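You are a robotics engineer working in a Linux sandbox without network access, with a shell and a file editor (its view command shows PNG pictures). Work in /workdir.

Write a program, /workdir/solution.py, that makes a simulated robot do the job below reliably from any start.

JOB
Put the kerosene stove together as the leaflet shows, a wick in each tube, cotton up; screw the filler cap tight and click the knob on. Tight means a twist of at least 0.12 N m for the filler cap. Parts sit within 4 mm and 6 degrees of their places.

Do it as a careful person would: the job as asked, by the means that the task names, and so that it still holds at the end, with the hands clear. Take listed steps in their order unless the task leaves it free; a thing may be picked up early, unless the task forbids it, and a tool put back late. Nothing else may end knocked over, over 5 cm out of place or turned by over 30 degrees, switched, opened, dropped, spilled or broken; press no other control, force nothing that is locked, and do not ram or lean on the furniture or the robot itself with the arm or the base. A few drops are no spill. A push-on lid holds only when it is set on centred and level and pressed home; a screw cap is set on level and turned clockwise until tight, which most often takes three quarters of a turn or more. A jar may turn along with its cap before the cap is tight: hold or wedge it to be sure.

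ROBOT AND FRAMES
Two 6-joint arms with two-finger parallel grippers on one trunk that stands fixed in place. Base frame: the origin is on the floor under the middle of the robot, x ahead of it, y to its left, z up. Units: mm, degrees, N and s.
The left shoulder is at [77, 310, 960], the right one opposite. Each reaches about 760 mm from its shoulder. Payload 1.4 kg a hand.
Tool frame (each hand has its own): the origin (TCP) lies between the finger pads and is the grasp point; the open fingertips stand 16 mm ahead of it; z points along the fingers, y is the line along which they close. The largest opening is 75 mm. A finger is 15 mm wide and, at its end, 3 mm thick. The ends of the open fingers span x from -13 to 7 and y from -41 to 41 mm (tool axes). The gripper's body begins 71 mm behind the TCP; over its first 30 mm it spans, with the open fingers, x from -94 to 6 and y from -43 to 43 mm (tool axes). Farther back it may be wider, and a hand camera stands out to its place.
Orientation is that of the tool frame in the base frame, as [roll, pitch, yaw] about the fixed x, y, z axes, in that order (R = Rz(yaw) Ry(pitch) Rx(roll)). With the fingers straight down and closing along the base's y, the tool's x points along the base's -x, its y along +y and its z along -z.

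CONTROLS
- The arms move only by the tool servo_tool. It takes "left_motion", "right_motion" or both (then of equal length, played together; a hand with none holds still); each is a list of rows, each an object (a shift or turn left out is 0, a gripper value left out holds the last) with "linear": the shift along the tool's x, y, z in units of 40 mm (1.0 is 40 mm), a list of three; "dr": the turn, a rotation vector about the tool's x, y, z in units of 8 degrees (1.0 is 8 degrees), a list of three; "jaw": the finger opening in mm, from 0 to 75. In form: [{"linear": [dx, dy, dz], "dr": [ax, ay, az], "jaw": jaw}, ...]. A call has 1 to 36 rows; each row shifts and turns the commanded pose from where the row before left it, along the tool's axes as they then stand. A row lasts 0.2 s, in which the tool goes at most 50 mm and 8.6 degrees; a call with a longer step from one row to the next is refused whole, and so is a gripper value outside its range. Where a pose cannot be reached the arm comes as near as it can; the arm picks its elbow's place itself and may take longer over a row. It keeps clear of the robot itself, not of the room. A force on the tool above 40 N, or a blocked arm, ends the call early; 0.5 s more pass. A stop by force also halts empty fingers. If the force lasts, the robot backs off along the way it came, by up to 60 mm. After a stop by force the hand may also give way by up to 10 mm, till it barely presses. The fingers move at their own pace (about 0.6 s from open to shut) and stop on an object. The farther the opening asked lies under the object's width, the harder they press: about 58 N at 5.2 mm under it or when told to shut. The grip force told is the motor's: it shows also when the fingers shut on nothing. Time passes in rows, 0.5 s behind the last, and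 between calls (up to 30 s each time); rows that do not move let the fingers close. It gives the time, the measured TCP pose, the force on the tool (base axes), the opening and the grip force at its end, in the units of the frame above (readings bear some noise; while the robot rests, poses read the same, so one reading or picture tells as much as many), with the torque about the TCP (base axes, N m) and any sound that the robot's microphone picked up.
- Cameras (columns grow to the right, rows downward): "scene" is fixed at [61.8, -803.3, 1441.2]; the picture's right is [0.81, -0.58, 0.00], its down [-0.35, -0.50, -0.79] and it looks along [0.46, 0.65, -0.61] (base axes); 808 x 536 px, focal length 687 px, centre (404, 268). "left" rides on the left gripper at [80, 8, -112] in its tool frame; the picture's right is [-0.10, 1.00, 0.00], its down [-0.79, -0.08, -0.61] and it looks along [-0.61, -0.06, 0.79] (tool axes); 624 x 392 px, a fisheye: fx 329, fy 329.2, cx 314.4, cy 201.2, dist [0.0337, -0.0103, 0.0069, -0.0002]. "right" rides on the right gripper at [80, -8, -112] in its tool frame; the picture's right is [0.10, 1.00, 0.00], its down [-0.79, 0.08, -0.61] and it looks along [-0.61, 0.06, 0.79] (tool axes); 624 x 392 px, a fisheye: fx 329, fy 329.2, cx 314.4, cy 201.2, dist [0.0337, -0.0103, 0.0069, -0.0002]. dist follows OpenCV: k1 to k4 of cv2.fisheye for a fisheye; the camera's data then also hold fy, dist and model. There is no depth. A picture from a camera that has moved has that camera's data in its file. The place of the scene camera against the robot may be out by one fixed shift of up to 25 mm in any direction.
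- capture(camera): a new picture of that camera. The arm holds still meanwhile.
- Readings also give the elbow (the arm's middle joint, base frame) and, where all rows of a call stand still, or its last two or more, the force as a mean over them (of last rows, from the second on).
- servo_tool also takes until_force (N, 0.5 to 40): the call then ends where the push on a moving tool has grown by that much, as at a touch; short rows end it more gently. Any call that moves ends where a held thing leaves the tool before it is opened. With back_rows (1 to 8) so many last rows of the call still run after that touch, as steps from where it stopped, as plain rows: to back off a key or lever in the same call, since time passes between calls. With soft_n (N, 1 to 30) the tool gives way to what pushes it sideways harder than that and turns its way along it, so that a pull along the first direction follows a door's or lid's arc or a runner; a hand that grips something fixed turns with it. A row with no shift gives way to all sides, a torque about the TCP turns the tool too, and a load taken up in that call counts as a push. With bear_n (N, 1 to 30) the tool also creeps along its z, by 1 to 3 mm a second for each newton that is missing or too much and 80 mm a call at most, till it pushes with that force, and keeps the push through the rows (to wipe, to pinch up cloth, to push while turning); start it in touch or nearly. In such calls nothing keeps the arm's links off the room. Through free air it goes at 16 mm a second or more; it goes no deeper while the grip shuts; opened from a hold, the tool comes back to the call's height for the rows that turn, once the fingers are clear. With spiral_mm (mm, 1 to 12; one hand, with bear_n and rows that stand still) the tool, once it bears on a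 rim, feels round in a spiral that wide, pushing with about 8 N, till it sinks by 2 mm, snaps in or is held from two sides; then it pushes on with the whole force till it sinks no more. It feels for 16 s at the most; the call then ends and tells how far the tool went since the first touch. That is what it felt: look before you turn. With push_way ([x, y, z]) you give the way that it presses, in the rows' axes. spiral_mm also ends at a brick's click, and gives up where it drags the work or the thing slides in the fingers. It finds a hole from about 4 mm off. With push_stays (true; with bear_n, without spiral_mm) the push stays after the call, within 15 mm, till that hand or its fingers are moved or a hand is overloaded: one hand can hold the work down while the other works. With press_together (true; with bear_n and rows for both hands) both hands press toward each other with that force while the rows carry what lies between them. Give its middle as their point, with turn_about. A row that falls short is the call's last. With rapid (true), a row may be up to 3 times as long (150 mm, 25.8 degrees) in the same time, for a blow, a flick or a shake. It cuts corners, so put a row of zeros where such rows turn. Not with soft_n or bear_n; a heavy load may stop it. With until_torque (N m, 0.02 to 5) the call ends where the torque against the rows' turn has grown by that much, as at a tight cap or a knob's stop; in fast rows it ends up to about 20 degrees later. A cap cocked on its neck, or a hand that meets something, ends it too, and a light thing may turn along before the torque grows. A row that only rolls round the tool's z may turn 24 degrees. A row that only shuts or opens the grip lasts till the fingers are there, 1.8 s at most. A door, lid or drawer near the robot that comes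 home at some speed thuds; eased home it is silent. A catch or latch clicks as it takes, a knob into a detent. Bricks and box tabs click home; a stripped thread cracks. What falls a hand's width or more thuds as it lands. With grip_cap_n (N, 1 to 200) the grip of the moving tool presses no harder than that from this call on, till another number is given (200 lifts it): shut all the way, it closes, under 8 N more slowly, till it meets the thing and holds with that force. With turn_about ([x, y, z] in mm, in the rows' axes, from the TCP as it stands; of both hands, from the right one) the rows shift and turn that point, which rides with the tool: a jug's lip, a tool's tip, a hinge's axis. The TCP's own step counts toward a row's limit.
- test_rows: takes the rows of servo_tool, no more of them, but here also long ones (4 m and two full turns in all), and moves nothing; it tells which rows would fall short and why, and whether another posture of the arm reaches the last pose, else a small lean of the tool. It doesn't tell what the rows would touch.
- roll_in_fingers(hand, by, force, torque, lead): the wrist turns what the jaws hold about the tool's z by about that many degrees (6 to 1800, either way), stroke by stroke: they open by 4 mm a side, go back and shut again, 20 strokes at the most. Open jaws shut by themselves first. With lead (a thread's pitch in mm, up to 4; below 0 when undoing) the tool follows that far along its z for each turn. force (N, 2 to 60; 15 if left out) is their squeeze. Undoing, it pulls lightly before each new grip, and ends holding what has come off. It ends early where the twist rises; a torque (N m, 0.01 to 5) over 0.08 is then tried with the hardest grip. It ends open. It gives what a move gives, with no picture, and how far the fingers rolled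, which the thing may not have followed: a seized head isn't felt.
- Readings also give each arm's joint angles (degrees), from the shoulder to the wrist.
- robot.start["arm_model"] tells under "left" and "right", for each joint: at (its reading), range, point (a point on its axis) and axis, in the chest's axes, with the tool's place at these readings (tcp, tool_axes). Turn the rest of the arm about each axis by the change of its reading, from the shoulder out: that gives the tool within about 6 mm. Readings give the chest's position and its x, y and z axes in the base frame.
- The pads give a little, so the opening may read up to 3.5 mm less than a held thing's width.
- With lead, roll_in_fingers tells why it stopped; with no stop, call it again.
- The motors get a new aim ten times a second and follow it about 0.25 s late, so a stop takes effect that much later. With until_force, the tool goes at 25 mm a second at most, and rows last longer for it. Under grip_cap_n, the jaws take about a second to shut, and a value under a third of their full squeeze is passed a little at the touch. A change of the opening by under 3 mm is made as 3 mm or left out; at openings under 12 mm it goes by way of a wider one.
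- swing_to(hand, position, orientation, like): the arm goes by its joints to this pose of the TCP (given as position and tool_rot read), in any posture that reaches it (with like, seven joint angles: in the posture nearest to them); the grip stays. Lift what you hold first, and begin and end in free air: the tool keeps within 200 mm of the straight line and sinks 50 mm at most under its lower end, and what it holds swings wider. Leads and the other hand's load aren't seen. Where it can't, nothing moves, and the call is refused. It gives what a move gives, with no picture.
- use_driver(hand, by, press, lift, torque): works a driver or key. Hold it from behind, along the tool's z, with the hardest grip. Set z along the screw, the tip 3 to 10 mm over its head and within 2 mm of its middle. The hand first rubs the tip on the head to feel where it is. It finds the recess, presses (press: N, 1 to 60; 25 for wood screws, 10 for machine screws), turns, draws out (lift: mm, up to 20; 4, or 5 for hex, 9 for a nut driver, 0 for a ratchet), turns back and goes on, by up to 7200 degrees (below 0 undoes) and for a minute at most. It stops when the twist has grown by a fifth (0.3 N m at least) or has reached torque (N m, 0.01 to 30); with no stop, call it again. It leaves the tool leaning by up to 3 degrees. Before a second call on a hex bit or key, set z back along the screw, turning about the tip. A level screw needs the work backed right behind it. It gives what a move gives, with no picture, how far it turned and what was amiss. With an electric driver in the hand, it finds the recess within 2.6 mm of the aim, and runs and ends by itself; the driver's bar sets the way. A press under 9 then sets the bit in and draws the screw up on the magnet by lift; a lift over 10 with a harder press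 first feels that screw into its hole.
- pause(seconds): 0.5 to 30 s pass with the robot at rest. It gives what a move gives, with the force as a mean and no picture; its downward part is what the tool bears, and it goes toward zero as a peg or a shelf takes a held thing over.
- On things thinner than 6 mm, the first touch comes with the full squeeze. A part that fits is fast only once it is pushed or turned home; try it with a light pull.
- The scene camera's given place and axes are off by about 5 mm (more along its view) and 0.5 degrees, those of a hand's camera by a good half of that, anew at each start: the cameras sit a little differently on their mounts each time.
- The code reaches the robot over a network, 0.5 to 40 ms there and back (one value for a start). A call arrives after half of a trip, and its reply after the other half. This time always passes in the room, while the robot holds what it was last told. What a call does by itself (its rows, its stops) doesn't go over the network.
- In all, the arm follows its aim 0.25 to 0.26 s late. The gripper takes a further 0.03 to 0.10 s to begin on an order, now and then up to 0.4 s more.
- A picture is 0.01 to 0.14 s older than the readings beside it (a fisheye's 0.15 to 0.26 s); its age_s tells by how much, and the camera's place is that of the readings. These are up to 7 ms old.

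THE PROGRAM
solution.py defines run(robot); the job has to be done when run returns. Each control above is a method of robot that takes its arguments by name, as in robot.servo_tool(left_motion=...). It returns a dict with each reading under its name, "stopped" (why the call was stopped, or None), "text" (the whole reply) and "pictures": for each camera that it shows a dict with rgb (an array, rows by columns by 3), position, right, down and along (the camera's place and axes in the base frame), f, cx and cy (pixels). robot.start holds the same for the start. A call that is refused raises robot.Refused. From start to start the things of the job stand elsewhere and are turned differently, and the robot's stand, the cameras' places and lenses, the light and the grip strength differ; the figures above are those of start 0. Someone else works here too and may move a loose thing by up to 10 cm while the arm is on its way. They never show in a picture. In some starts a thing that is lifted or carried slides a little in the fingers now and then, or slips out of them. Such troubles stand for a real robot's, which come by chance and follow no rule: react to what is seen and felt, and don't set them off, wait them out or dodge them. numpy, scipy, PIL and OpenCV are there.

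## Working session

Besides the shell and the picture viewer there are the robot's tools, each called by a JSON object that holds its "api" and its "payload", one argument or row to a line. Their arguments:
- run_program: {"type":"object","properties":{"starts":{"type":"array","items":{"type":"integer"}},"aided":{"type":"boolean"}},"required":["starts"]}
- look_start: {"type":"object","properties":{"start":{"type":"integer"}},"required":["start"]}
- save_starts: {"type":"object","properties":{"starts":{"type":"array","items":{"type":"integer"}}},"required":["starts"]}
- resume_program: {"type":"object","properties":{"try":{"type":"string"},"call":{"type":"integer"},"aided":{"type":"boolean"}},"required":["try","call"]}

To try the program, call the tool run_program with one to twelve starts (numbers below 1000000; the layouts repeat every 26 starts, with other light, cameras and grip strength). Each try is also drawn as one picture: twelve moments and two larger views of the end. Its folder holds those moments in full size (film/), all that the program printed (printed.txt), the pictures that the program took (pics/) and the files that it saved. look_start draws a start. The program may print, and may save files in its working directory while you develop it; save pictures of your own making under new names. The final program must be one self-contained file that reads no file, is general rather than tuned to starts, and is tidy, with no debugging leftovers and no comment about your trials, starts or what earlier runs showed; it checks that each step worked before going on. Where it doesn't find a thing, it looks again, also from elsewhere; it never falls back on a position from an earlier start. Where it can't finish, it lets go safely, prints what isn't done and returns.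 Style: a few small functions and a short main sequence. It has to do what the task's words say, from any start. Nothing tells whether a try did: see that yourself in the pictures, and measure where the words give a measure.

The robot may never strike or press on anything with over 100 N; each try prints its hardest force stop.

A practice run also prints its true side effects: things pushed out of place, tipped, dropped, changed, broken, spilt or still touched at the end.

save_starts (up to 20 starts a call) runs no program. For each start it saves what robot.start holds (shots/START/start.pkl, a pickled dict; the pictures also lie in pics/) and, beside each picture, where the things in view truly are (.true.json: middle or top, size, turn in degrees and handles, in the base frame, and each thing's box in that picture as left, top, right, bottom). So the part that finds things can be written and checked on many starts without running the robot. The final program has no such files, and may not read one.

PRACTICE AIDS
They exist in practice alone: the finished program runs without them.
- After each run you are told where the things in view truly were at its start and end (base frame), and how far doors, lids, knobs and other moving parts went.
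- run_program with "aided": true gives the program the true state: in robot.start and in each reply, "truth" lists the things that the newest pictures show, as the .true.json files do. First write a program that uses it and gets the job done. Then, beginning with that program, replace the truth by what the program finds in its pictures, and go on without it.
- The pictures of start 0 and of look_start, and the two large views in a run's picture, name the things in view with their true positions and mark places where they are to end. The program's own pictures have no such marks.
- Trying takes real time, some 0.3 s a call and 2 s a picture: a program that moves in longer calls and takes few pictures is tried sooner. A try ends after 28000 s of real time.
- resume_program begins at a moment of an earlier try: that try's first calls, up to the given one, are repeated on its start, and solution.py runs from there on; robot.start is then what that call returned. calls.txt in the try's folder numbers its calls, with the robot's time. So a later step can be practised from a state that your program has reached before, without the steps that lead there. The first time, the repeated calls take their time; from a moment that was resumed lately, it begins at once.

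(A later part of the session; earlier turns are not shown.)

```bash
cd /workdir && cat src/c_see.py src/d_world.py
```

```text
# ---------------------------------------------------------------- pictures

class Picture:
    """A fisheye picture with the arm's state when it was taken."""

    def __init__(self, data, arm):
        self.arm, self.joints, self.jaw = arm, arm.joints, arm.width
        self.rgb = data['rgb'].astype(np.float32)
        red, green, blue = np.log(self.rgb + 8).transpose(2, 0, 1)
        self.hue = np.dstack([green - red, (red + green) / 2 - blue, (red + green + blue) / 3])
        self.focal, self.centre = np.array([data['f'], data['fy']]), np.array([data['cx'], data['cy']])
        self.lens = np.r_[data['dist'][::-1], 1]

    def project(self, points):
        r = norm(points[..., :2], axis=-1, keepdims=True) + 1e-9
        angle = np.arctan2(r, points[..., 2:])
        return self.centre + self.focal * points[..., :2] / r * angle * np.polyval(self.lens, angle ** 2)

    def rays(self, pixels):
        xy = (pixels - self.centre) / self.focal
        angle = bent = norm(xy, axis=-1, keepdims=True) + 1e-9
        for _ in range(5):
            angle = bent / np.polyval(self.lens, angle ** 2)
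        return np.concatenate([xy / bent * np.sin(angle), np.cos(angle)], -1)

    def holds(self, pixels):
        half = np.array(self.rgb.shape[1::-1]) / 2
        return (abs(pixels - half) < half - 4).all(-1)


def sample(image, pixels):
    flat = np.float32(pixels).reshape(-1, 2)
    rows = np.resize(flat, (len(flat) // 1024 + 1, 1024, 2))
    values = cv2.remap(image, rows, None, cv2.INTER_LINEAR, borderMode=cv2.BORDER_REPLICATE)
    return values.reshape(-1, image.shape[2])[:len(flat)].reshape(*pixels.shape[:-1], image.shape[2])


def cast(view, rays):
    """Depth and paint along rays, for a view {thing: its pose in the camera's frame}."""
    depth, paint = np.full(len(rays), np.inf), np.zeros(len(rays), int)
    for thing, pose in view.items():
        middle = apply(pose, thing.shape.middle)[0]
        k = np.flatnonzero(middle @ middle - np.maximum(rays @ middle, 0) ** 2 < thing.shape.radius ** 2)
        if len(k):
            d, p = thing.shape.cast(inv(pose)[:3, 3], rays[k] @ pose[:3, :3])
            paint[k], depth[k] = np.where(d < depth[k], p, paint[k]), np.minimum(d, depth[k])
    return depth, paint


class Contour:
    """The visible paint borders of some things, and how they shift when these things move."""

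    def __init__(self, picture, view, things, spacing):
        pieces = []
        for k, thing in enumerate(things):
            pose, eye = view[thing], inv(view[thing])[:3, 3]
            own, tangent = thing.shape.outline(eye, spacing * max(norm(eye), 120) / picture.focal[0])
            moves = np.concatenate([np.broadcast_to(np.eye(3), (len(own), 3, 3)),
                                    np.cross(np.eye(3), own[:, None]) * RAD], 1)
            pieces.append((np.full(len(own), k), apply(pose, own), tangent @ pose[:3, :3].T, moves @ pose[:3, :3].T))
        owner, points, tangent, moves = map(np.concatenate, zip(*pieces))
        pixels, depth = picture.project(points), norm(points, axis=1)
        along = picture.project(points + .1 * tangent) - pixels
        normal = unit(along)[:, ::-1] * (1, -1)
        k = np.flatnonzero((points[:, 2] > 10) & picture.holds(pixels)
                           & (norm(along, axis=1) * depth > .03 * picture.focal[0]))
        k = k[cast(view, unit(points[k]))[0] > depth[k] - 1]
        beside = np.concatenate([pixels[k] + step * normal[k] for step in (.4, 1.8, -.4, -1.8)])
        a, far_a, b, far_b = cast(view, picture.rays(beside))[1].reshape(4, -1)
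        k, a, b = k[a != b], far_a[a != b], far_b[a != b]
        self.picture, self.owner, self.pixels, self.normal = picture, owner[k], pixels[k], normal[k]
        self.paints = a, b
        self.shift = (picture.project(points[k, None] + .01 * moves[k]) - pixels[k, None]) / .01
        weight = (HUE[a] - HUE[b]) / (HUE_SPREAD[a] ** 2 + HUE_SPREAD[b] ** 2)
        contrast = (weight * (HUE[a] - HUE[b])).sum(1)
        self.weight, self.clear = weight / (contrast[:, None] + 1e-9), contrast > 1.5

    def search(self, shift, x, rng):
        """Cross-entropy search for the unknowns x, of unit prior, that lay the contour on the picture."""
        k = rng.permutation(np.flatnonzero(self.clear))[:400]
        if len(k) < 8:
            return x
        gain, ways = np.linalg.svd(shift[k].transpose(0, 2, 1).reshape(-1, len(x)), full_matrices=False)[1:]
        ways = ways[:max(1, min(6, (gain > np.sqrt(len(k))).sum()))]
        shift, mean, cov = ways @ shift[k], np.zeros(len(ways)), 1.5 * np.eye(len(ways))
        for blur in (3, 2.6, 2.2, 1.8, 1.4):
            hue = cv2.GaussianBlur(self.picture.hue, (0, 0), blur)
            tries = np.r_[[mean], rng.multivariate_normal(mean, cov, 400)]
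            pixels, step = self.pixels[k] + np.einsum('nj,kji->nki', tries, shift), 1.3 * blur * self.normal[k]
            match = ((sample(hue, pixels + step) - sample(hue, pixels - step)) * self.weight[k]).sum(2)
            best = tries[np.argsort(.002 * (tries ** 2).sum(1) - np.clip(match, -.3, .7).mean(1))[:25]]
            mean, cov = best[:8].mean(0), np.cov(best.T) + .15 * cov
        return x + mean @ ways

    def edges(self, reach):
        """Offsets along each normal, and how much an edge at each looks like the expected one."""
        steps = np.arange(-reach - 3, reach + 3.1, .5)
        pixels = self.pixels[:, None] + steps[:, None] * self.normal[:, None]
        along = self.normal[:, None, ::-1] * (1, -1)
        rgb, hue = (sum(sample(image, pixels + k * along) for k in (-1, 0, 1)) / 3
                    for image in (self.picture.rgb, self.picture.hue))
        slope = norm(rgb[:, 8:-2] + rgb[:, 7:-3] + rgb[:, 6:-4] - rgb[:, 4:-6] - rgb[:, 3:-7] - rgb[:, 2:-8], axis=2)
        low, mid, high = slope[:, :-2], slope[:, 1:-1], slope[:, 2:]
        match = ((hue[:, 11:-1] - hue[:, 1:-11]) * self.weight[:, None]).sum(2)
        match = np.where(self.clear[:, None], np.clip(2 * match - .2, 0, 1), .6)
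        offsets = steps[6:-6] + np.clip(.25 * (high - low) / np.maximum(2 * mid - low - high, 1e-6), -1, 1)
        return offsets, ((mid >= low) & (mid > high)) * match * mid ** 2 / (mid ** 2 + 45 ** 2)

    def refine(self, shift, x, reach):
        """Draws the contour onto nearby edges; gives the unknowns x and their covariance."""
        offsets, likeness = self.edges(reach)
        gain, step = (shift * self.normal[:, None]).sum(2), 0 * x
        for width in np.linspace(reach / 2, reach / 6 + .35, 5):
            pull = likeness * np.exp(-.5 * ((offsets - (gain @ step)[:, None]) / width) ** 2)
            self.aim, self.found = (pull * offsets).sum(1) / (pull.sum(1) + 1e-9), pull.sum(1) / (pull.sum(1) + .15)
            weight = self.found / (2.25 + width ** 2)
            cov = inv(gain.T @ (gain * weight[:, None]) + np.eye(len(x)))
            step = cov @ (gain.T @ (weight * self.aim) - x)
        return x + step, cov


# ---------------------------------------------------------------- what is known of the room

class Thing:
    """A rigid body. Its pose is given in the world, or in the tool's frame while an arm holds it."""

    def __init__(self, name, shape, slot):
        self.name, self.shape, self.slot = name, shape, slot
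        self.pose = self.arm = None


class World:
    """A Kalman filter over the poses of all things, the robot's stand and the errors of its arms."""

    def __init__(self):
        self.state, self.cov = np.zeros(0), np.zeros((0, 0))
        self.things, self.rng = [], np.random.default_rng(0)
        self.stand = self.add('stand', STAND)
        self.board, self.table, self.leaflet = (self.add(*what, frame()) for what in
                                                (('board', BOARD), ('table', TABLE), ('leaflet', LEAFLET)))

    def reserve(self, spreads):
        n, k = len(self.state), len(spreads)
        self.state, self.cov = np.pad(self.state, (0, k)), np.pad(self.cov, (0, k))
        self.cov[n:, n:] = np.diag(np.square(spreads))
        return slice(n, n + k)

    def add(self, name, shape, pose=None):
        thing = Thing(name, shape, self.reserve(np.zeros(6)))
        thing.pose = pose
        self.things.append(thing)
        return thing

    def put(self, thing, pose, spreads, arm=None):
        """Forgets what was known of the thing and sets it down anew."""
        thing.pose, thing.arm = pose, arm
        self.cov[thing.slot], self.cov[:, thing.slot] = 0, 0
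        self.loosen(thing, spreads)

    def loosen(self, thing, spreads):
        """Allows for a move along and about the world's axes, or those of the tool that holds it."""
        pivot = frame() if thing.arm else frame(apply(thing.pose, thing.shape.middle)[0])
        root = adjoint(inv(thing.pose) @ pivot) * spreads
        self.cov[thing.slot, thing.slot] += root @ root.T

    def where(self, thing):
        return thing.arm.pose @ thing.pose if thing.arm else thing.pose

    def view(self, picture, change):
        """Poses in the camera's frame, were the state changed so."""
        def moved(thing):
            return thing.pose @ twist(change[thing.slot])
        arm = picture.arm
        to_camera = inv(moved(arm.camera))
        tool = moved(self.stand) @ arm.chain(picture.joints + arm.error(picture.joints, self.state + change))[-1]
        view = {thing: to_camera @ (moved(thing) if thing.arm else inv(tool) @ moved(thing)) for thing in self.things
                if thing.pose is not None and thing.arm in (None, arm) and thing not in (self.stand, self.leaflet)}
        view.update({arm.fingers[side]: to_camera @ frame(side * picture.jaw / 2 * Y) for side in (1, -1)})
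        view[arm.palm] = to_camera
        return view

    def sensitivity(self, picture, thing, pose):
        """How the thing moves against the camera, in its own frame, as the state changes."""
        arm, rows = picture.arm, np.zeros((6, len(self.state)))
        rows[:, thing.slot] = np.eye(6)
        rows[:, arm.camera.slot] = -adjoint(inv(pose))
        if not thing.arm:
            rows[:, self.stand.slot] = -adjoint(inv(thing.pose) @ self.stand.pose)
            rows[:, arm.slot] = -adjoint(inv(arm.camera.pose @ pose)) @ arm.error_gain(picture.joints)
        return rows

    def match(self, picture, things, search=True):
        """Fits the things' outlines to the picture. Gives the fitted contour; nothing is learnt yet."""
        view = self.view(picture, 0 * self.state)
        rows = np.concatenate([self.sensitivity(picture, thing, view[thing]) for thing in things])
        sizes, ways = np.linalg.eigh(rows @ self.cov @ rows.T)
        gain = self.cov @ rows.T @ (ways[:, sizes > 1e-6] / np.sqrt(sizes[sizes > 1e-6]))
        moves, x = (rows @ gain).reshape(len(things), 6, -1), np.zeros(gain.shape[1])
        for reach in (None, 7, 4, 2)[not search:]:
            contour = Contour(picture, self.view(picture, gain @ x), things, 3 if reach else 4)
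            shift = moves[contour.owner].transpose(0, 2, 1) @ contour.shift
            if reach:
                x, cov = contour.refine(shift, x, reach)
            else:
                x = contour.search(shift, x, self.rng)
        contour.change, contour.learnt = gain @ x, gain @ (np.eye(len(x)) - cov) @ gain.T
        contour.quality = contour.found.sum() / (np.where(contour.clear, 1, .7).sum() + 3)
        contour.surprise = norm(x)
        return contour

    def learn(self, contour):
        self.state, self.cov = self.state + contour.change, self.cov - contour.learnt
        for thing in self.things + [contour.picture.arm.camera]:
            if thing.pose is not None:
                thing.pose = thing.pose @ twist(self.state[thing.slot])
                self.state[thing.slot] = 0

    def see(self, picture, things, search=True, least=.5):
        """Learns from the picture if the things show in it about where they should."""
        contour = self.match(picture, things, search)
        if contour.quality > least:
            self.learn(contour)
        return contour.quality > least

    def clearance(self, points, radii, skip=()):
        """The least gap between any loose or fixed thing and each set of balls, up to 30 mm."""
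        gaps = np.full(points.shape[:2], 30.)
        for thing in self.things:
            if thing.pose is not None and not thing.arm and thing not in skip:
                reach = thing.shape.radius + 30 + radii
                near = ((points - apply(thing.pose, thing.shape.middle)) ** 2).sum(2) < reach ** 2
                gap = thing.shape.distance(apply(inv(thing.pose), points[near])) - (radii * near)[near]
                gaps[near] = np.minimum(gaps[near], gap)
        return gaps.min(1)
```

```bash
cd /workdir && cat src/e_arm.py src/f_plan.py; cat xcommon.py x4.py x1.py dev.py lg.sh
```

```text
# ---------------------------------------------------------------- arms

LINKS = ((0, 0, 0), (20, 0, 0), (0, 0, 264), (245, 0, 60), (74, 0, 0), (0, 0, 0))
AXES = np.array([Z, Y, Y, Y, Z, X])
FLANGE = frame((166.4, 0, -44), 90 * Y)
LIMITS = np.array([(-140, -88, -66, -88, -88, -118), (140, 118, 85, 88, 88, 118)])
LEVERS = np.array([7, 7, 6, 4, 3, 2])  # mm that the hand moves for a degree of each joint
FRICTION = .28  # degrees by which a joint trails its command
SHAKE = FRICTION * np.array([2, -2, 1.7, -1.7, 1.4, -1.4, 1, -1, .6, -.6, 0])
WAVES = 30
HAND_SKIN = np.r_[PALM.skin(12), CAMERA.skin(12)]
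FINGER_SKIN = np.unique(np.r_[FINGERS[1].skin(9), [p for p in FINGERS[1].skin(4) if p[2] > -8]], axis=0)


class Arm:
    """One arm with its gripper and camera. Its joints' errors are learnt from its pictures."""

    def __init__(self, robot, world, side):
        self.robot, self.world, self.side, self.reply = robot, world, side, robot.start
        model = robot.start['arm_model'][side]['point']
        self.root = frame(np.add(robot.start['chest position'], (*model[0][:2], model[1][2])))
        self.waves, self.phases = world.rng.normal(0, 1 / 55, (6, WAVES)), world.rng.uniform(0, 7, WAVES)
        self.slot = world.reserve(np.tile(np.r_[.15, 1.3, np.full(WAVES, .7 * np.sqrt(2 / WAVES))], 6))
        self.order, self.jaw, self.load, self.sag = self.reading, self.width, None, 0
        data = robot.start['pictures'][side]
        mount = frame(data['position'])
        mount[:3, :3] = np.c_[data['right'], data['down'], data['along']]
        self.camera = Thing('camera', CAMERA, world.reserve((1.5, 1.5, 3, .2, .2, .2)))
        self.camera.pose = twist(untwist(inv(self.reading) @ mount))
        rigid = world.reserve(np.zeros(6))
        self.fingers = {k: Thing('finger', FINGERS[k], rigid) for k in (1, -1)}
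        self.palm = Thing('palm', PALM, rigid)
        for finger_ in self.fingers.values():
            finger_.arm = self

    @property
    def reading(self):
        turn = Rotation.from_euler('xyz', self.reply[self.side + '_tool_rot'], degrees=True)
        return frame(self.reply[self.side + '_position'], turn.as_rotvec(degrees=True))

    @property
    def width(self):
        return self.reply[self.side + '_gripper_width']

    @property
    def joints(self):
        return self.solve(self.reading)

    @property
    def pose(self):
        """Where the tool truly is in the world."""
        return self.world.stand.pose @ self.chain(self.joints + self.error(self.joints))[-1]

    def chain(self, joints):
        """Frames of the six joints and of the tool, in the robot's frame."""
        frames = [self.root]
        for link, axis, angle in zip(LINKS, AXES, np.moveaxis(joints, -1, 0)):
            frames.append(frames[-1] @ frame(link, np.multiply.outer(angle, axis)))
        return np.array(frames[1:] + [frames[-1] @ FLANGE])

    def solve(self, pose):
        """Joint angles for poses in the robot's frame; out of reach, the elbow comes out straight."""
        wrist = inv(self.root) @ pose @ inv(FLANGE)
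        x, y, z = np.moveaxis(wrist[..., :3, 3], -1, 0)
        swing = np.arctan2(y, x) / RAD
        m = spin(Z, -swing) @ wrist
        dip = np.arctan2(-m[..., 2, 0], m[..., 0, 0])
        out, up = np.hypot(x, y) - 74 * np.cos(dip) - 20, z + 74 * np.sin(dip)
        upper, fore = 264, np.hypot(245, 60)
        bend = np.arccos(np.clip((out ** 2 + up ** 2 - upper ** 2 - fore ** 2) / (2 * upper * fore), -1, 1))
        lift = np.arctan2(out, up) - np.arctan2(fore * np.sin(bend), upper + fore * np.cos(bend))
        elbow = bend - np.arctan2(245, 60)
        return np.stack([swing * RAD, lift, elbow, dip - lift - elbow, np.arcsin(np.clip(m[..., 1, 0], -1, 1)),
                         np.arctan2(-m[..., 1, 2], m[..., 1, 1])], -1) / RAD

    def error_terms(self, joints):
        """Each joint's error is a passing part, a fixed one and smooth waves over the posture."""
        waves = np.cos(joints @ self.waves + self.phases)
        return np.concatenate([np.ones(waves.shape[:-1] + (2,)), waves], -1)

    def error(self, joints, state=None):
        weights = (self.world.state if state is None else state)[self.slot]
        return self.error_terms(joints) @ weights.reshape(6, -1).T

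    def error_gain(self, joints):
        frames = self.chain(joints + self.error(joints))
        moves = np.array([adjoint(inv(frames[-1]) @ f)[:, 3:] @ axis for f, axis in zip(frames, AXES)])
        return np.kron(moves.T, self.error_terms(joints))

    def joints_for(self, pose):
        """The joint readings at which the tool truly has these poses in the world."""
        true = self.solve(inv(self.world.stand.pose) @ pose)
        return true - self.error(true - self.error(true))

    def slack(self, joints):
        return np.minimum(joints - LIMITS[0], LIMITS[1] - joints).min(-1)

    def clearance(self, joints, jaw, load=None, skip=()):
        """The least gap around the arm, its hand and the points of a load, at each posture."""
        frames = self.world.stand.pose @ self.chain(joints + self.error(joints))
        finger_ = FINGER_SKIN + jaw / 2 * Y
        hand = np.concatenate([HAND_SKIN, finger_, finger_ * (1, -1, 1)] + ([] if load is None else [load]))
        links = [frames[k, :, :3, 3] * (1 - t) + frames[k + 1, :, :3, 3] * t
                 for k, steps in ((2, 8), (3, 2)) for t in np.linspace(0, 1, steps + 1)]
        points = np.concatenate([apply(frames[-1], hand), np.stack(links, 1)], 1)
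        return self.world.clearance(points, np.r_[np.zeros(len(hand)), np.full(len(links), 42)], skip)

    def send(self, poses, rest=2, **options):
        """Commands poses in the robot's frame, one a row. Gives whether the arm ran through them."""
        steps = [untwist(inv(a) @ b) for a, b in zip([self.order, *poses], poses)] + [np.zeros(6)] * rest
        rows = [{'linear': (s[:3] / 40).tolist(), 'dr': (s[3:] / 8).tolist(), 'jaw': float(self.jaw)} for s in steps]
        for k in range(0, len(rows), 36):
            before = self.joints
            self.reply = self.robot.servo_tool(**{self.side + '_motion': rows[k:k + 36]}, **options)
            self.drift(abs(self.joints - before))
            if self.reply['stopped'] or 'short by' in self.reply['text']:
                self.order = self.reading
                return False
        self.order = poses[-1] if len(poses) else self.order
        return True

    def drift(self, travel):
        """Lets the passing part of each joint's error fade and be renewed as the joints move."""
        world, k = self.world, np.arange(self.slot.start, self.slot.stop, WAVES + 2)
        keep = np.exp(-.03 - travel / 3 - travel.sum() / 100)
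        world.state[k] *= keep
        world.cov[k] *= keep[:, None]
        world.cov[:, k] *= keep
        world.cov[k, k] += .15 ** 2 * (1 - keep ** 2)

    def follow(self, corners, speed=30, **options):
        """Runs through postures, straight in joint space and easing at each corner."""
        poses = []
        for a, b in zip(corners, corners[1:]):
            ends = self.chain(np.linspace(a, b, 9))[-1]
            steps = np.abs([untwist(inv(p) @ q) for p, q in zip(ends, ends[1:])])
            n = int(12 * max(norm(steps[:, :3], axis=1).max() / speed, norm(steps[:, 3:], axis=1).max() / 7)) + 1
            t = np.arange(1, n + 1)[:, None] / n
            poses += [*self.chain(a + (b - a) * t * t * (3 - 2 * t))[-1]]
        return self.send(poses, **options)

    def route(self, goal, margin=16):
        """A chain of postures to the goal that keeps clear of everything, by a lazy road map."""
        ends, rng = np.array([self.joints, goal]), self.world.rng
        load = self.load and apply(self.load.pose, self.load.shape.skin(8))
        room = self.clearance(ends, self.jaw, load) - 1.5

        def free(joints):
            away = norm((joints[:, None] - ends) * LEVERS, axis=2)
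            return self.clearance(joints, self.jaw, load) >= np.minimum(margin, (room + .15 * away).min(1))
        nodes, checked = ends, {}
        for spread in (0, 40, 80, 140, 200):
            if spread:
                poses = self.chain(ends[0] + (ends[1] - ends[0]) * np.clip(rng.uniform(-.3, 1.3, (60, 1)), 0, 1))[-1]
                new = self.solve(frame(rng.normal((-.4, 0, 1), .5, (60, 3)) * spread) @ poses
                                 @ frame(turn=rng.normal(0, spread / 10, (60, 3))))
                nodes = np.r_[nodes, new[(self.slack(new) > 2) & free(new)]]
            cost = norm((nodes[:, None] - nodes) * LEVERS, axis=2) + 60
            for _ in range(40):
                for (i, j), passable in checked.items():
                    cost[i, j] = cost[j, i] = cost[i, j] * passable
                before, path = dijkstra(cost, indices=1, return_predecessors=True)[1], [0]
                while path[-1] > 1 or path[-1] == 0:
                    path.append(before[path[-1]])
                if path[-1] < 0:
                    break
                for i, j in zip(path, path[1:]):
                    if (i, j) not in checked:
                        checked[i, j] = free(np.linspace(nodes[i], nodes[j], int(cost[i, j] / 12))[1:-1]).all()
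                if all(checked[leg] for leg in zip(path, path[1:])):
                    return nodes[path]
        raise Trouble(f'no clear way for the {self.side} arm')

    def travel(self, pose):
        """Goes to a pose round everything that is known."""
        corners = self.route(self.joints_for(pose))
        corners[0], self.sag = self.solve(self.order), 0
        if not self.follow(corners, 20 if self.load else 35):
            raise Trouble(f'the {self.side} arm was stopped: {self.reply["stopped"]}')

    def slide(self, pose, speed=10, **options):
        """Goes straight to a nearby pose, allowing for sag and for the joints' friction."""
        goal = self.joints_for(pose)
        goal = self.chain(goal + self.sag + FRICTION * np.tanh((goal - self.joints) / .1))[-1]
        step = untwist(inv(self.order) @ goal)
        n = int(max(norm(step[:3]) / speed, norm(step[3:]) / 5)) + 1
        return self.send(self.order @ twist(np.arange(1, n + 1)[:, None] / n * step), **options)

    def settle(self, pose, within=.8):
        """Shakes the joints through their friction onto a pose that is already near."""
        goal = self.joints_for(pose)
        for k in range(4):
            if norm((self.pose - pose)[:3, 3]) < within:
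                break
            self.sag = self.sag + .7 * (k > 0) * (goal - self.joints)
            self.send(self.chain(goal + self.sag + np.outer(SHAKE, np.sign(goal - self.joints)))[-1])

    def grip(self, jaw, force=200):
        self.jaw = jaw
        self.send([], rest=6, grip_cap_n=force)

    def look(self):
        return Picture(self.robot.capture(camera=self.side)['pictures'][self.side], self)


# ---------------------------------------------------------------- grips

PAD = 7  # the pads' middle lies this far ahead of the TCP
ROUND = spin(Z, np.arange(0, 360, 10))


def grips(places, leans, yaw=0):
    """Tool poses in a part's frame: pads at each place, fingers leant by each angle."""
    return (spin(Z, yaw) @ pointing(np.array(places, float)[:, None], 0, leans) @ frame(-PAD * Z)).reshape(-1, 4, 4)


def raised(pose, height):
    return frame(np.multiply.outer(height, Z)) @ pose


def strain(arm, tools, rise, jaw, skip=()):
    """How awkward it is to come straight down onto each of these tool poses; infinite if it can't be done."""
    joints = arm.joints_for(np.array([raised(tools, h) for h in np.linspace(0, rise, 4)]))
    slack = arm.slack(joints).min(0)
    gap = np.where(slack > 3, 30., 0)
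    for stage in joints:
        ok = gap > 2
        gap[ok] = np.minimum(gap[ok], arm.clearance(stage[ok], jaw, skip=skip))
    cost = 12 / np.maximum(slack, 1) + 12 / np.maximum(gap, 1) + (((joints[0] - (0, 20, 0, 45, 0, 0)) / 110) ** 2).sum(-1)
    return np.where(gap > 2, cost, np.inf)


import pickle, time
np.set_printoptions(precision=2, suppress=True, linewidth=170)
exec_dev = None
LOG = []
SHAPES = {'inner': INNER, 'outer': OUTER, 'heat': SHIELD, 'flame': SPREADER, 'filler': CAP, 'lever': KNOB, 'pan': SUPPORT}
class Spy:
    def __init__(s, robot): s.r = robot; s.start = robot.start; s.truth = {}; s.n = 0; s.last = None; s.Refused = robot.Refused
    def capture(s, camera):
        c = s.r.capture(camera=camera); s.n += 1; s.truth = c.get('truth'); s.last = dict(c['pictures'][camera]); return c
    def __getattr__(s, k):
        def f(**kw):
            s.n += 1; return getattr(s.r, k)(**kw)
        return f
def snap(a, tag='', show=()):
    w = a.world; p = a.look(); b = a.pose
    w.loosen(w.stove, (.2, .2, 0, 0, 0, .1))
    c = w.match(p, [w.board, w.stove])
    if c.quality > .4: w.learn(c)
    cs = []
    for t in show:
        k = w.match(p, [t]); cs.append(k)
        if k.quality > .4: w.learn(k)
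    print(f' pic{len(LOG)} call{a.robot.n} {tag}: q {c.quality:.2f} s {c.surprise:.1f} d', untwist(inv(b) @ a.pose), [f'{k.quality:.2f}/{k.surprise:.1f}' for k in cs])
    cv2.imwrite(f'o{len(LOG):03d}.jpg', overlay(c, 2, None, cs))
    d = a.robot.last; d.update(h=a.side, read=a.reading, jaw=a.width, tag=tag, truth=a.robot.truth, tool=a.pose, cam=a.pose @ a.camera.pose, things={t.name: w.where(t) for t in w.things if t.pose is not None}); LOG.append(d)
    return p
def state(a, tag=''):
    r = a.reply; print(f'  [{tag}] call{a.robot.n} p', a.pose[:3, 3], 'lead', (a.order - a.reading)[:3, 3], 'F', r[a.side + '_force'], 'T', r[a.side + '_wrist_torque'], 'w', a.width, r[a.side + '_finger_force'], r['stopped'], r.get('sound'), [l for l in r['text'].split('\n') if not l.startswith(('left', 'right', 'chest', 'clock'))])
def true_of(robot, name, S): return [np.array(t['centre']) - S for t in robot.truth if name in t['name']]
def begin(robot):
    tr = robot.start['truth']; wk = [t['centre'] for t in tr if t['name'] == 'stove wick']
    S = np.array([wk[0][0] + 160, min(x[1] for x in wk) - 69, 752.]); print(S, len(wk))
    robot = Spy(robot); w = World(); w.put(w.stand, frame(-S), (3, 3, 2, .2, .2, .3))
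    w.stove = w.add('stove', STOVE); w.put(w.stove, frame(), (1, 1, 0, 0, 0, .5))
    w.wicks = [w.add(f'wick{k}', WICK) for k in range(8)]
    for t, c in zip(w.wicks, CUPS): w.put(t, frame((*c, 0)), (.3, .3, 0, .5, .5, 0))
    w.parts = {}
    for t in tr:
        k = t['name'].split()[0]
        if k in SHAPES and k not in w.parts:
            w.parts[k] = w.add(k, SHAPES[k]); P = frame(np.array(t['centre']) - S, (t['yaw'] + 90 * (k == 'pan')) * Z) @ spin(Y, t['tilt']) @ frame(-SHAPES[k].middle)
            w.put(w.parts[k], P, (1, 1, 0, 0, 0, 0))
    A = {h: Arm(robot, w, h) for h in ('left', 'right')}
    for a in A.values():
        a.park = w.stand.pose @ pointing((230, 430 if a.side == 'left' else -430, 1040), 35 if a.side == 'left' else -35, 10)
        a.travel(a.park)
    for a in A.values():
        sg = 1 if a.side == 'left' else -1
        for k, (pl, yaw, pitch, jaw) in enumerate((((-200, sg * 90, 250), -sg * 20, 20, 75), ((-190, sg * 20, 180), -sg * 10, 10, 40))):
            a.jaw = jaw; a.travel(pointing(pl, yaw, pitch)); p = a.look()
            f = w.match(p, list(a.fingers.values())); print('fingers', f.quality, f.surprise); w.learn(f); snap(a, 'cal')
        print(a.camera.pose[:3, 3]); a.jaw = 75; a.travel(a.park)
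    return robot, w, A, S
def choose(arms, part, G, goal, rise0, rise1, jaw0, jaw1, spins=ROUND):
    best = []
    for a in arms:
        t0, t1 = (M @ spins[:, None] @ G for M in (part.pose, goal))
        c0, c1 = strain(a, t0, rise0, jaw0), strain(a, t1, rise1, jaw1, [part])
        c = c0.min(0) + c1.min(0); g = c.argmin()
        best.append((c[g], a, g, c0[:, g].argmin(), c1[:, g].argmin()))
    c, a, g, i, j = min(best, key=lambda b: b[0]); print('plan', part.name, [b[0] for b in best], a.side, g, i, j)
    if not np.isfinite(c): raise Trouble('no grip')
    return a, spins[i] @ G[g], spins[j] @ G[g], spins[i] @ inv(spins[j])
def guarded(body):
    def run(robot):
        try: body(robot)
        finally: pickle.dump(LOG, open('log.pkl', 'wb'))
    return run
import builtins
_out = open('log.txt', 'w')
def print(*a): builtins.print(*a, file=_out, flush=True)

def retruth(a, part, S):
    """re-seat the estimate from the truth if it is far off"""
    w = a.world
    for t in a.robot.truth:
        if t['name'].split()[0] == part.name:
            m = apply(part.pose, part.shape.middle)[0]; d = np.array(t['centre']) - S - m
            if norm(d) > 5:
                print('MOVED', part.name, d); P = frame(d * (1, 1, 0)) @ part.pose
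                if part.name == 'pan': P = frame(P[:3, 3], (t['yaw'] + 90) * Z)
                w.put(part, P, (2, 2, 0, 0, 0, 1)); return True
def terr(a, part, S):
    return [(np.array(t['centre']) - S - apply(a.world.where(part), part.shape.middle)[0], t['tilt'], round(tilt_of(a.world.where(part)), 1)) for t in a.robot.truth if t['name'].split()[0] == part.name]
def xpick(A, S, part, G, goal, lift, rise, opening, release, force, spins=ROUND):
    w = A['left'].world
    while True:
        a, g0, g1, turn = choose(A.values(), part, G, goal(), lift, rise + 20, opening, release, spins)
        o = A['left' if a.side == 'right' else 'right']
        if norm((o.pose - o.park)[:3, 3]) > 30: o.travel(o.park)
        print('pick', untwist(part.pose @ g0 @ spin(Y, 180)), 'place', untwist(goal() @ g1 @ spin(Y, 180)))
        a.jaw = opening; a.travel(raised(part.pose @ g0, lift)); w.loosen(part, (1, 1, 0, .3, .3, 1)); snap(a, 'pick', [part])
        if retruth(a, part, S): continue
        print('  true', terr(a, part, S)); P = part.pose @ g0; 
        a.slide(P); a.settle(P); snap(a, 'down', [part]); print('  miss', untwist(inv(a.pose) @ P), 'true', terr(a, part, S))
        if retruth(a, part, S): a.slide(raised(P, lift)); continue
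        break
    a.grip(0, force); state(a, 'grip')
    H = inv(a.pose) @ part.pose @ turn; H[1, 3] -= (H @ g1 @ [0, 0, PAD, 1])[1]
    w.put(part, H, (1, .5, 1, 2, 2, 2), a); a.load = part
    a.slide(raised(a.pose, lift)); state(a, 'lift'); snap(a, 'lift', [part]); print('  slip', untwist(part.pose @ inv(H)), 'true', terr(a, part, S))
    return a
def xalign(a, S, part, goal, rise):
    w = a.world; at = lambda h: raised(goal() @ inv(part.pose), h); H = part.pose
    a.travel(at(rise + 20)); w.loosen(part, (.3, .2, .3, .5, .5, .5)); snap(a, 'above', [part]); print('  slip', untwist(part.pose @ inv(H)), 'true', terr(a, part, S))
    a.slide(at(rise + 4))
    for _ in range(3):
        a.settle(at(rise + 4)); snap(a, 'mouth', [part]); m = untwist(inv(raised(goal(), rise + 4)) @ w.where(part)); print('  tip miss', m, 'true', terr(a, part, S))
        if norm(m[:2]) < 1: break
    return at
@guarded
def run(robot):
    robot, w, A, S = begin(robot)
    L = np.arange(-40, 71, 10)
    for name, G, seat, lift, rise, opening, release, force, spins in (
        ('inner', grips([(0, 0, 76), (0, 0, 68)], L), PAN_FLOOR, 40, 55, 75, 70, 25, ROUND),
        ('flame', grips([(0, 0, 25), (0, 0, 27)], L), PAN_FLOOR + 80, 40, 8, 34, 26, 30, ROUND),
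        ('outer', grips([(0, 51.5, 86)], np.arange(-60, 61, 10)), PAN_FLOOR, 40, 110, 20, 14, 40, ROUND),
        ('heat', grips([(0, 68.5, 102)], np.arange(-60, 61, 10)), PAN_FLOOR, 40, 135, 20, 13, 50, ROUND),
        ('pan', np.concatenate([grips([(r, 0, 16) for r in (-55, 55)], L, yaw) for yaw in (30, 90)]), POST_SHOULDER, 40, 12, 22, 16, 200, ROUND[::12])):
        part = w.parts[name]; goal = lambda: w.stove.pose @ frame(seat * Z)
        a = xpick(A, S, part, G, goal, lift, rise, opening, release, force, spins)
        at = xalign(a, S, part, goal, rise)
        if rise > 40:
            a.slide(at(33)); a.settle(at(33)); snap(a, 'mid', [part]); print('  tip miss', untwist(inv(raised(goal(), 33)) @ w.where(part)), 'true', terr(a, part, S)); a.settle(at(33))
            a.slide(at(18), 5); state(a, 'in'); print('  h', untwist(inv(goal()) @ w.where(part)))
        a.slide(at(-3), 5); state(a, 'seat'); print('  h', untwist(inv(goal()) @ w.where(part))); snap(a, 'seat', [part]); print('  true', terr(a, part, S))
        a.grip(release); state(a, 'open'); w.put(part, goal(), (1.5, 1.5, 2, 1, 1, 1)); a.load = None
        a.slide(raised(a.pose, 35)); snap(a, 'left', [part]); print('  rests', untwist(part.pose), 'true', terr(a, part, S))
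    a.jaw = 75; a.travel(a.park)
@guarded
def run(robot):
    robot, w, A, S = begin(robot)
    G = grips([(0, 0, 42)], np.arange(0, 61, 10))
    for n, k in enumerate((0, 7, 1, 6, 2, 5, 3, 4)):
        part = w.wicks[n]; t = time.time()
        goal = lambda: w.stove.pose @ frame((*TUBES[k], PAN_FLOOR))
        a, g0, g1, turn = choose([A['left']], part, G, goal(), 40, 50, 26, 18)
        print('t', time.time() - t, 'pick', untwist(part.pose @ g0 @ spin(Y, 180)), 'place', untwist(goal() @ g1 @ spin(Y, 180)))
        a.jaw = 26; a.travel(raised(part.pose @ g0, 40)); state(a, 'hover'); snap(a, 'pick', [part])
        a.slide(raised(part.pose @ g0, 6)); a.settle(raised(part.pose @ g0, 6), 1); a.slide(part.pose @ g0); state(a, 'down'); print('  miss', untwist(inv(a.pose) @ part.pose @ g0))
        snap(a, 'down', [part]); print('  miss', untwist(inv(a.pose) @ part.pose @ g0))
        a.grip(0, 25); state(a, 'grip')
        H = inv(a.pose) @ part.pose @ turn; H[1, 3] -= (H @ [0, 0, 42, 1])[1]
        w.put(part, H, (.7, .3, .7, .7, 1.5, .7), a); a.load = part
        a.slide(raised(a.pose, 40)); state(a, 'lift'); snap(a, 'lift', [part]); print('  slip', untwist(inv(H) @ part.pose))
        at = lambda h: raised(goal() @ inv(part.pose), h)
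        a.travel(at(50)); snap(a, 'above', [part])
        a.slide(at(32))
        for _ in range(3):
            a.settle(at(32), .3); snap(a, 'mouth', [part]); m = w.where(part)[:3, 3] - raised(goal(), 32)[:3, 3]; print('  tip miss', m, 'true', min(true_of(robot, 'wick', S), key=lambda c: -c[2]) - apply(w.where(part), 26 * Z)[0])
            if norm(m[:2]) < .4: break
        state(a, 'mouth')
        a.slide(at(22), 4); state(a, 'in 10'); a.slide(at(10), 4); state(a, 'in 22'); snap(a, 'in', [part])
        a.grip(18); state(a, 'open'); w.put(part, goal(), (.3, .3, 3, 1, 1, 0)); a.load = None
        a.slide(raised(a.pose, 40)); snap(a, 'left', [part]); print('  wick', part.pose[:3, 3], [c for c in true_of(robot, 'wick', S) if c[2] > 50])
    a.jaw = 75; a.travel(pointing((-150, 0, 230), 0, 20)); snap(a, 'end', w.wicks); a.travel(a.park)
def overlay(c, s=2, box=None, more=()):
    im = cv2.resize(np.uint8(255*(c.picture.rgb[..., ::-1]/255.)**.8), None, fx=s, fy=s, interpolation=cv2.INTER_CUBIC)
    for k in (c, *more):
        g = getattr(k, 'found', np.ones(len(k.pixels)))
        for uv, f, cl in zip(k.pixels, g, k.clear):
            cv2.circle(im, tuple(np.int32(((uv+.5)*s-.5)*16)), 13, ((255, 0, 0) if f > .5 else (0, 0, 255)) if cl else (0, 200, 0), -1, cv2.LINE_AA, 4)
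    im = im[::-1, ::-1]
    if box: im = im[box[1]*s:box[3]*s, box[0]*s:box[2]*s]
    return np.ascontiguousarray(im)
def sd(world, thing): return np.sqrt(np.maximum(np.diag(world.cov)[thing.slot], 0))
#!/bin/sh
d=${1:-$(ls -d runs/* | tail -1)}; grep -v -e fingers -e ' cal:' $d/log.txt | sed -E 's/ d \[[^]]*\]//; s/np.float64//g; s/array//g; s/None None \[\]//; s/([0-9]\.[0-9])[0-9]+/\1/g; s/  */ /g' | cut -c1-220; tail -5 $d/printed.txt
```

```bash
cd /workdir && ls start0/pics shots/0 shots/0/pics runs runs/011_start2 | head -120; cat tools.py; cat shapefit.py; cat t7.py; python3 t7.py | head -60
```

```text
runs:
003_start25
004_start0
005_start24
006_start8
007_start2
008_start2
009_start2
009_start5
010_start2
011_start2

runs/011_start2:
calls.txt
film
film.png
log.pkl
log.txt
o000.jpg
o001.jpg
o002.jpg
o003.jpg
o004.jpg
o005.jpg
o006.jpg
o007.jpg
o008.jpg
o009.jpg
o010.jpg
o011.jpg
o012.jpg
o013.jpg
o014.jpg
o015.jpg
o016.jpg
o017.jpg
o018.jpg
o019.jpg
o020.jpg
o021.jpg
o022.jpg
o023.jpg
o024.jpg
o025.jpg
o026.jpg
o027.jpg
o028.jpg
o029.jpg
o030.jpg
o031.jpg
o032.jpg
o033.jpg
o034.jpg
o035.jpg
o036.jpg
o037.jpg
o038.jpg
o039.jpg
o040.jpg
o041.jpg
o042.jpg
o043.jpg
o044.jpg
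o045.jpg
o046.jpg
o047.jpg
o048.jpg
o049.jpg
o050.jpg
pics
printed.txt
solution.py

shots/0:
pics
start.pkl

shots/0/pics:
000_left.json
000_left.png
000_left.true.json
000_right.json
000_right.png
000_right.true.json
000_scene.json
000_scene.png
000_scene.true.json

start0/pics:
000_left.json
000_left.png
000_right.json
000_right.png
000_scene.json
000_scene.png
import json,pickle,numpy as np,cv2
from PIL import Image
def crop(path,box,scale,out):
    im=Image.open(path).crop(box); im=im.resize((int(im.width*scale),int(im.height*scale)),Image.BICUBIC); im.save(out)
def sheet(paths,cols,out,scale=1.0,labels=None):
    ims=[cv2.imread(p) if isinstance(p,str) else p for p in paths]
    ims=[cv2.resize(i,None,fx=scale,fy=scale,interpolation=cv2.INTER_AREA if scale<1 else cv2.INTER_CUBIC) for i in ims]
    h=max(i.shape[0] for i in ims); w=max(i.shape[1] for i in ims)
    rows=(len(ims)+cols-1)//cols
    S=np.zeros((rows*h,cols*w,3),np.uint8)
    for k,i in enumerate(ims):
        if labels: 
            i=i.copy(); cv2.putText(i,str(labels[k]),(3,14),cv2.FONT_HERSHEY_SIMPLEX,0.5,(255,0,255),1,cv2.LINE_AA)
        S[(k//cols)*h:(k//cols)*h+i.shape[0],(k%cols)*w:(k%cols)*w+i.shape[1]]=i
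    cv2.imwrite(out,S)
def up(p): return np.ascontiguousarray(p['rgb'][::-1,::-1,::-1])
def zoom(im,box,s): return cv2.resize(im[box[1]:box[3],box[0]:box[2]],None,fx=s,fy=s,interpolation=cv2.INTER_CUBIC)
from replay import *
from scipy.spatial import cKDTree
class FakeArm: joints=None; width=0
def load(run):
    L=pickle.load(open(f'runs/{run}/log.pkl','rb'))
    for p in L: p['P']=Picture(p,FakeArm)
    return L
SH={'stove':STOVE,'board':BOARD,'table':TABLE,'inner':INNER,'outer':OUTER,'heat':SHIELD,'flame':SPREADER,'filler':CAP,'pan':SUPPORT,'lever':KNOB}
def base_view(p,skip=()):
    C=inv(p['cam']); v={}
    for n,M in p['things'].items():
        sh=WICK if n.startswith('wick') else SH.get(n)
        if sh and n not in skip: v[Thing(n,sh,None)]=C@M
    for s in (1,-1): v[Thing('f',FINGERS[s],None)]=C@p['tool']@frame(s*p['jaw']/2*Y)
    v[Thing('p',PALM,None)]=C@p['tool']
    return v
def shapefit(build,g,free,pics,name,pose,dims,own=.3,reaches=(6,4,3,2,2,2),out='v/a.png',half=60,s=3):
    """pose: one world pose or a list per picture"""
    poses=[pose.copy() for _ in pics] if np.ndim(pose)==2 else [m.copy() for m in pose]
    g=dict(g); g0=dict(g); B=lambda g:build(type('g',(),g)); nd=len(dims); off=np.zeros((len(pics),6))
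    for reach in reaches:
        sh=B(g); alts=[B({**g,k:g[k]+.2}) for k in free]; rows=[];rhs=[];ws=[];cs=[]
        for i,p in enumerate(pics):
            v=base_view(p,[name if isinstance(name,str) else name[i]]); t=Thing('t',sh,None); v[t]=M=inv(p['cam'])@poses[i]@twist(off[i]); P=p['P']
            c=Contour(P,v,[t],2); cs.append(c)
            if len(c.pixels)<5: continue
            o,l=c.edges(reach); pull=l*np.exp(-.5*(o/(reach/2.2))**2); c.found=pull.sum(1)/(pull.sum(1)+.15); aim=(pull*o).sum(1)/(pull.sum(1)+1e-9)
            def dist(shape):
                X_,T_=shape.outline(inv(M)[:3,3],.15); u=P.project(apply(M,X_)); tt=unit(P.project(apply(M,X_+.01*T_))-u)
                f=lambda u,t:np.c_[u,3*(t[:,0]**2-t[:,1]**2),6*t[:,0]*t[:,1]]
                k=cKDTree(f(u,tt)).query(f(c.pixels,c.normal[:,::-1]*(1,-1)))[1]; return ((u[k]-c.pixels)*c.normal).sum(1)
            d0=dist(sh); J=np.zeros((len(aim),len(free)+nd+6*len(pics)))
            for k,al in enumerate(alts): J[:,k]=np.clip((dist(al)-d0)/.2,-4,4)
            Jn=(c.shift*c.normal[:,None]).sum(2); A_=adjoint(inv(poses[i])@frame(poses[i][:3,3]))
            J[:,len(free):len(free)+nd]=Jn@A_[:,dims]; J[:,len(free)+nd+6*i:][:,:6]=Jn
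            rows.append(J);rhs.append(aim);ws.append(c.found)
        J,r,w=map(np.concatenate,(rows,rhs,ws))
        pr=np.r_[np.full(len(free),1/3**2),np.full(nd,1e-3),np.tile(1/(own*np.array([1,1,1,.3,.3,.3]))**2,len(pics))]
        x0=np.r_[[g[k]-g0[k] for k in free],np.zeros(nd),off.ravel()]
        d=np.linalg.solve(J.T@(J*w[:,None])/2+np.diag(pr),J.T@(w*r)/2-pr*x0)
        for k,x in zip(free,d): g[k]=round(float(g[k]+x),2)
        e=np.zeros(6); e[dims]=d[len(free):len(free)+nd]; off+=d[len(free)+nd:].reshape(-1,6)
        poses=[frame(m[:3,3])@twist(e)@inv(frame(m[:3,3]))@m for m in poses]
    print(g,'rms',np.sqrt((w*r*r).sum()/w.sum()).round(2),'found',w.mean().round(2),untwist(poses[0]))
    ims=[]
    for c in cs:
        if len(c.pixels)<5: continue
        u,v=np.int32((623,391)-(c.pixels.min(0)+c.pixels.max(0))/2); u=np.clip(u,half,624-half); v=np.clip(v,half,392-half)
        ims.append(overlay(c,s,(u-half,v-half,u+half,v+half)))
    return ims
import json,pickle,numpy as np
for s in range(26):
    seen={}
    for c in ('scene','left','right'):
        for t in json.load(open(f'shots/{s}/pics/000_{c}.true.json')) if isinstance(json.load(open(f'shots/{s}/pics/000_{c}.true.json')),list) else json.load(open(f'shots/{s}/pics/000_{c}.true.json'))['things']:
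            seen.setdefault(t['name'],t)
    if s==0:
        for k,t in seen.items(): print(k,t)
    o=[]
    for k,n in (('cream work board','B'),('lever knob','kn'),('filler cap','cap'),('inner burner sleeve','in'),('flame spreader','sp'),('outer burner sleeve','out'),('heat shield','sh'),('pan support','pan')):
        t=seen.get(k)
        o.append(n+':'+(('%d,%d,%d'%tuple(t['centre']))+('/t%d'%t['tilt'] if t.get('tilt') else '') if t else '-'))
    print(s,' '.join(o))
stove wick {'name': 'stove wick', 'centre': [425.0, 205.0, 778.0], 'size': [10.0, 10.0, 52.0], 'yaw': -90.0, 'tilt': 0, 'foot_top_z': [752.0, 804.0], 'box': [244, 201, 253, 223]}
inner burner sleeve {'name': 'inner burner sleeve', 'centre': [598.0, -541.0, 796.0], 'size': [60.0, 60.0, 88.0], 'yaw': 82.0, 'tilt': 0, 'foot_top_z': [752.0, 840.0], 'box': [624, 391, 693, 481]}
outer burner sleeve {'name': 'outer burner sleeve', 'centre': [393.0, -440.0, 800.0], 'size': [105.0, 105.0, 96.0], 'yaw': -47.0, 'tilt': 0, 'foot_top_z': [752.0, 848.0], 'box': [419, 396, 517, 526]}
heat shield {'name': 'heat shield', 'centre': [697.0, -401.0, 808.0], 'size': [139.0, 139.0, 112.0], 'yaw': 84.0, 'tilt': 0, 'foot_top_z': [752.0, 864.0], 'box': [564, 266, 686, 396]}
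flame spreader {'name': 'flame spreader', 'centre': [393.0, -289.0, 766.0], 'size': [66.0, 66.0, 28.0], 'yaw': -89.0, 'tilt': 0, 'foot_top_z': [752.0, 780.0], 'box': [365, 382, 416, 421]}
pan support {'name': 'pan support', 'centre': [590.0, 125.0, 765.0], 'size': [206.0, 203.0, 26.0], 'yaw': -90.0, 'tilt': 0, 'foot_top_z': [752.0, 778.0], 'box': [295, 180, 408, 250]}
filler cap {'name': 'filler cap', 'centre': [377.0, -50.0, 761.0], 'size': [30.0, 30.0, 18.0], 'yaw': -49.0, 'tilt': 0, 'foot_top_z': [752.0, 770.0], 'box': [282, 298, 304, 319]}
lever knob {'name': 'lever knob', 'centre': [408.0, -106.0, 763.0], 'size': [23.0, 23.0, 29.0], 'yaw': 103.0, 'tilt': 89, 'foot_top_z': [751.0, 775.0], 'box': [318, 309, 340, 328]}
cream work board {'name': 'cream work board', 'centre': [540.0, -130.0, 753.0], 'size': [840.0, 340.0, 26.0], 'yaw': -90.0, 'tilt': 0, 'foot_top_z': [740.0, 766.0], 'box': [214, 164, 711, 536]}
0 B:540,-130,753 kn:408,-106,763/t89 cap:377,-50,761 in:598,-541,796 sp:393,-289,766 out:393,-440,800 sh:697,-401,808 pan:590,125,765
1 B:- kn:272,163,763/t90 cap:297,50,761 in:470,-387,796 sp:273,-78,766 out:302,-267,800 sh:519,-216,808 pan:470,357,765
2 B:490,-30,753 kn:363,-43,763/t89 cap:327,177,761 in:422,-442,796 sp:355,-199,766 out:405,-315,800 sh:648,-264,808 pan:530,242,765
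3 B:490,-30,753 kn:293,-221,754/t180 cap:331,-34,761 in:539,-438,796 sp:440,-197,766 out:397,-347,800 sh:672,-257,807/t10 pan:567,278,765
4 B:- kn:286,-297,763/t87 cap:288,-133,761 in:557,-532,796 sp:386,-594,766 out:343,-435,800 sh:593,-382,808 pan:503,73,765
5 B:490,-80,753 kn:418,91,763/t89 cap:331,-228,761 in:653,-245,796 sp:479,-263,766 out:340,-362,800 sh:624,-414,808 pan:537,259,765
6 B:- kn:245,-47,763/t89 cap:229,76,761 in:498,-418,796 sp:243,-178,766 out:356,-341,800 sh:506,-230,808 pan:457,293,765
7 B:490,-30,753 kn:390,-389,763/t89 cap:304,181,749 in:333,-208,796 sp:420,-195,766 out:547,-424,800 sh:565,-250,808 pan:522,309,765
8 B:- kn:323,2,763/t87 cap:280,113,761 in:385,-442,796 sp:274,-177,766 out:335,-311,800 sh:593,-283,808 pan:507,285,765
9 B:- kn:302,64,751/t89 cap:325,-105,761 in:557,-616,770/t90 sp:420,-295,766 out:397,-483,800 sh:573,-367,808 pan:553,164,765
10 B:- kn:395,-266,763/t89 cap:384,-185,761 in:531,-429,796 sp:470,-295,766 out:410,-426,800 sh:702,-394,808 pan:590,125,765
11 B:- kn:360,-313,763/t89 cap:247,-114,761 in:430,-449,796 sp:246,-249,766 out:246,-403,800 sh:529,-294,808 pan:446,277,765
12 B:- kn:237,-102,763/t89 cap:205,114,755/t31 in:322,-363,796 sp:224,32,766 out:250,-223,800 sh:435,-203,808 pan:422,369,765
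13 B:- kn:397,-449,763/t90 cap:259,-7,755/t34 in:523,-437,796 sp:301,-195,766 out:355,-315,800 sh:548,-258,808 pan:509,241,765
14 B:- kn:242,-204,763/t89 cap:205,-349,749 in:354,-477,796 sp:320,-245,766 out:340,-358,800 sh:506,-406,808 pan:471,163,765
15 B:- kn:246,-322,751/t89 cap:399,33,761 in:428,-540,796 sp:302,-225,766 out:377,-365,800 sh:515,-350,808 pan:541,196,765
16 B:440,-30,753 kn:320,-16,763/t89 cap:257,118,755/t30 in:485,-446,796 sp:370,-195,766 out:323,-320,800 sh:621,-280,807/t10 pan:492,250,765
17 B:490,20,753 kn:323,-91,763/t89 cap:302,123,749 in:548,-351,796 sp:420,-145,766 out:365,-283,800 sh:656,-196,808 pan:523,293,765
18 B:540,-80,753 kn:431,-155,763/t89 cap:354,-311,749 in:504,-490,796 sp:470,-245,766 out:391,-401,800 sh:672,-406,808 pan:609,202,765
19 B:- kn:231,-49,763/t89 cap:410,-293,761 in:470,-450,796 sp:291,-471,766 out:259,-317,800 sh:544,-304,808 pan:430,229,765
20 B:490,-30,753 kn:337,-119,763/t89 cap:329,-48,761 in:565,-409,796 sp:334,-198,766 out:349,-342,800 sh:516,-248,808 pan:570,222,765
21 B:- kn:385,-300,763/t89 cap:399,-418,761 in:498,-486,796 sp:305,-332,766 out:296,-453,800 sh:515,-350,808 pan:490,199,765
22 B:540,-80,753 kn:351,-347,751/t89 cap:414,-135,761 in:593,-573,769/t90 sp:470,-245,766 out:455,-365,800 sh:665,-315,808 pan:552,250,765
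23 B:- kn:327,-239,763/t89 cap:281,-95,761 in:495,-569,796 sp:409,-354,766 out:294,-475,800 sh:573,-406,808 pan:490,108,765
24 B:- kn:246,-74,754/t180 cap:258,7,755/t33 in:514,-565,769/t90 sp:307,-149,766 out:388,-462,800 sh:584,-330,808 pan:450,236,765
25 B:- kn:245,-103,763/t89 cap:233,48,761 in:434,-611,769/t90 sp:320,-295,766 out:282,-483,800 sh:484,-402,808 pan:424,107,765
```

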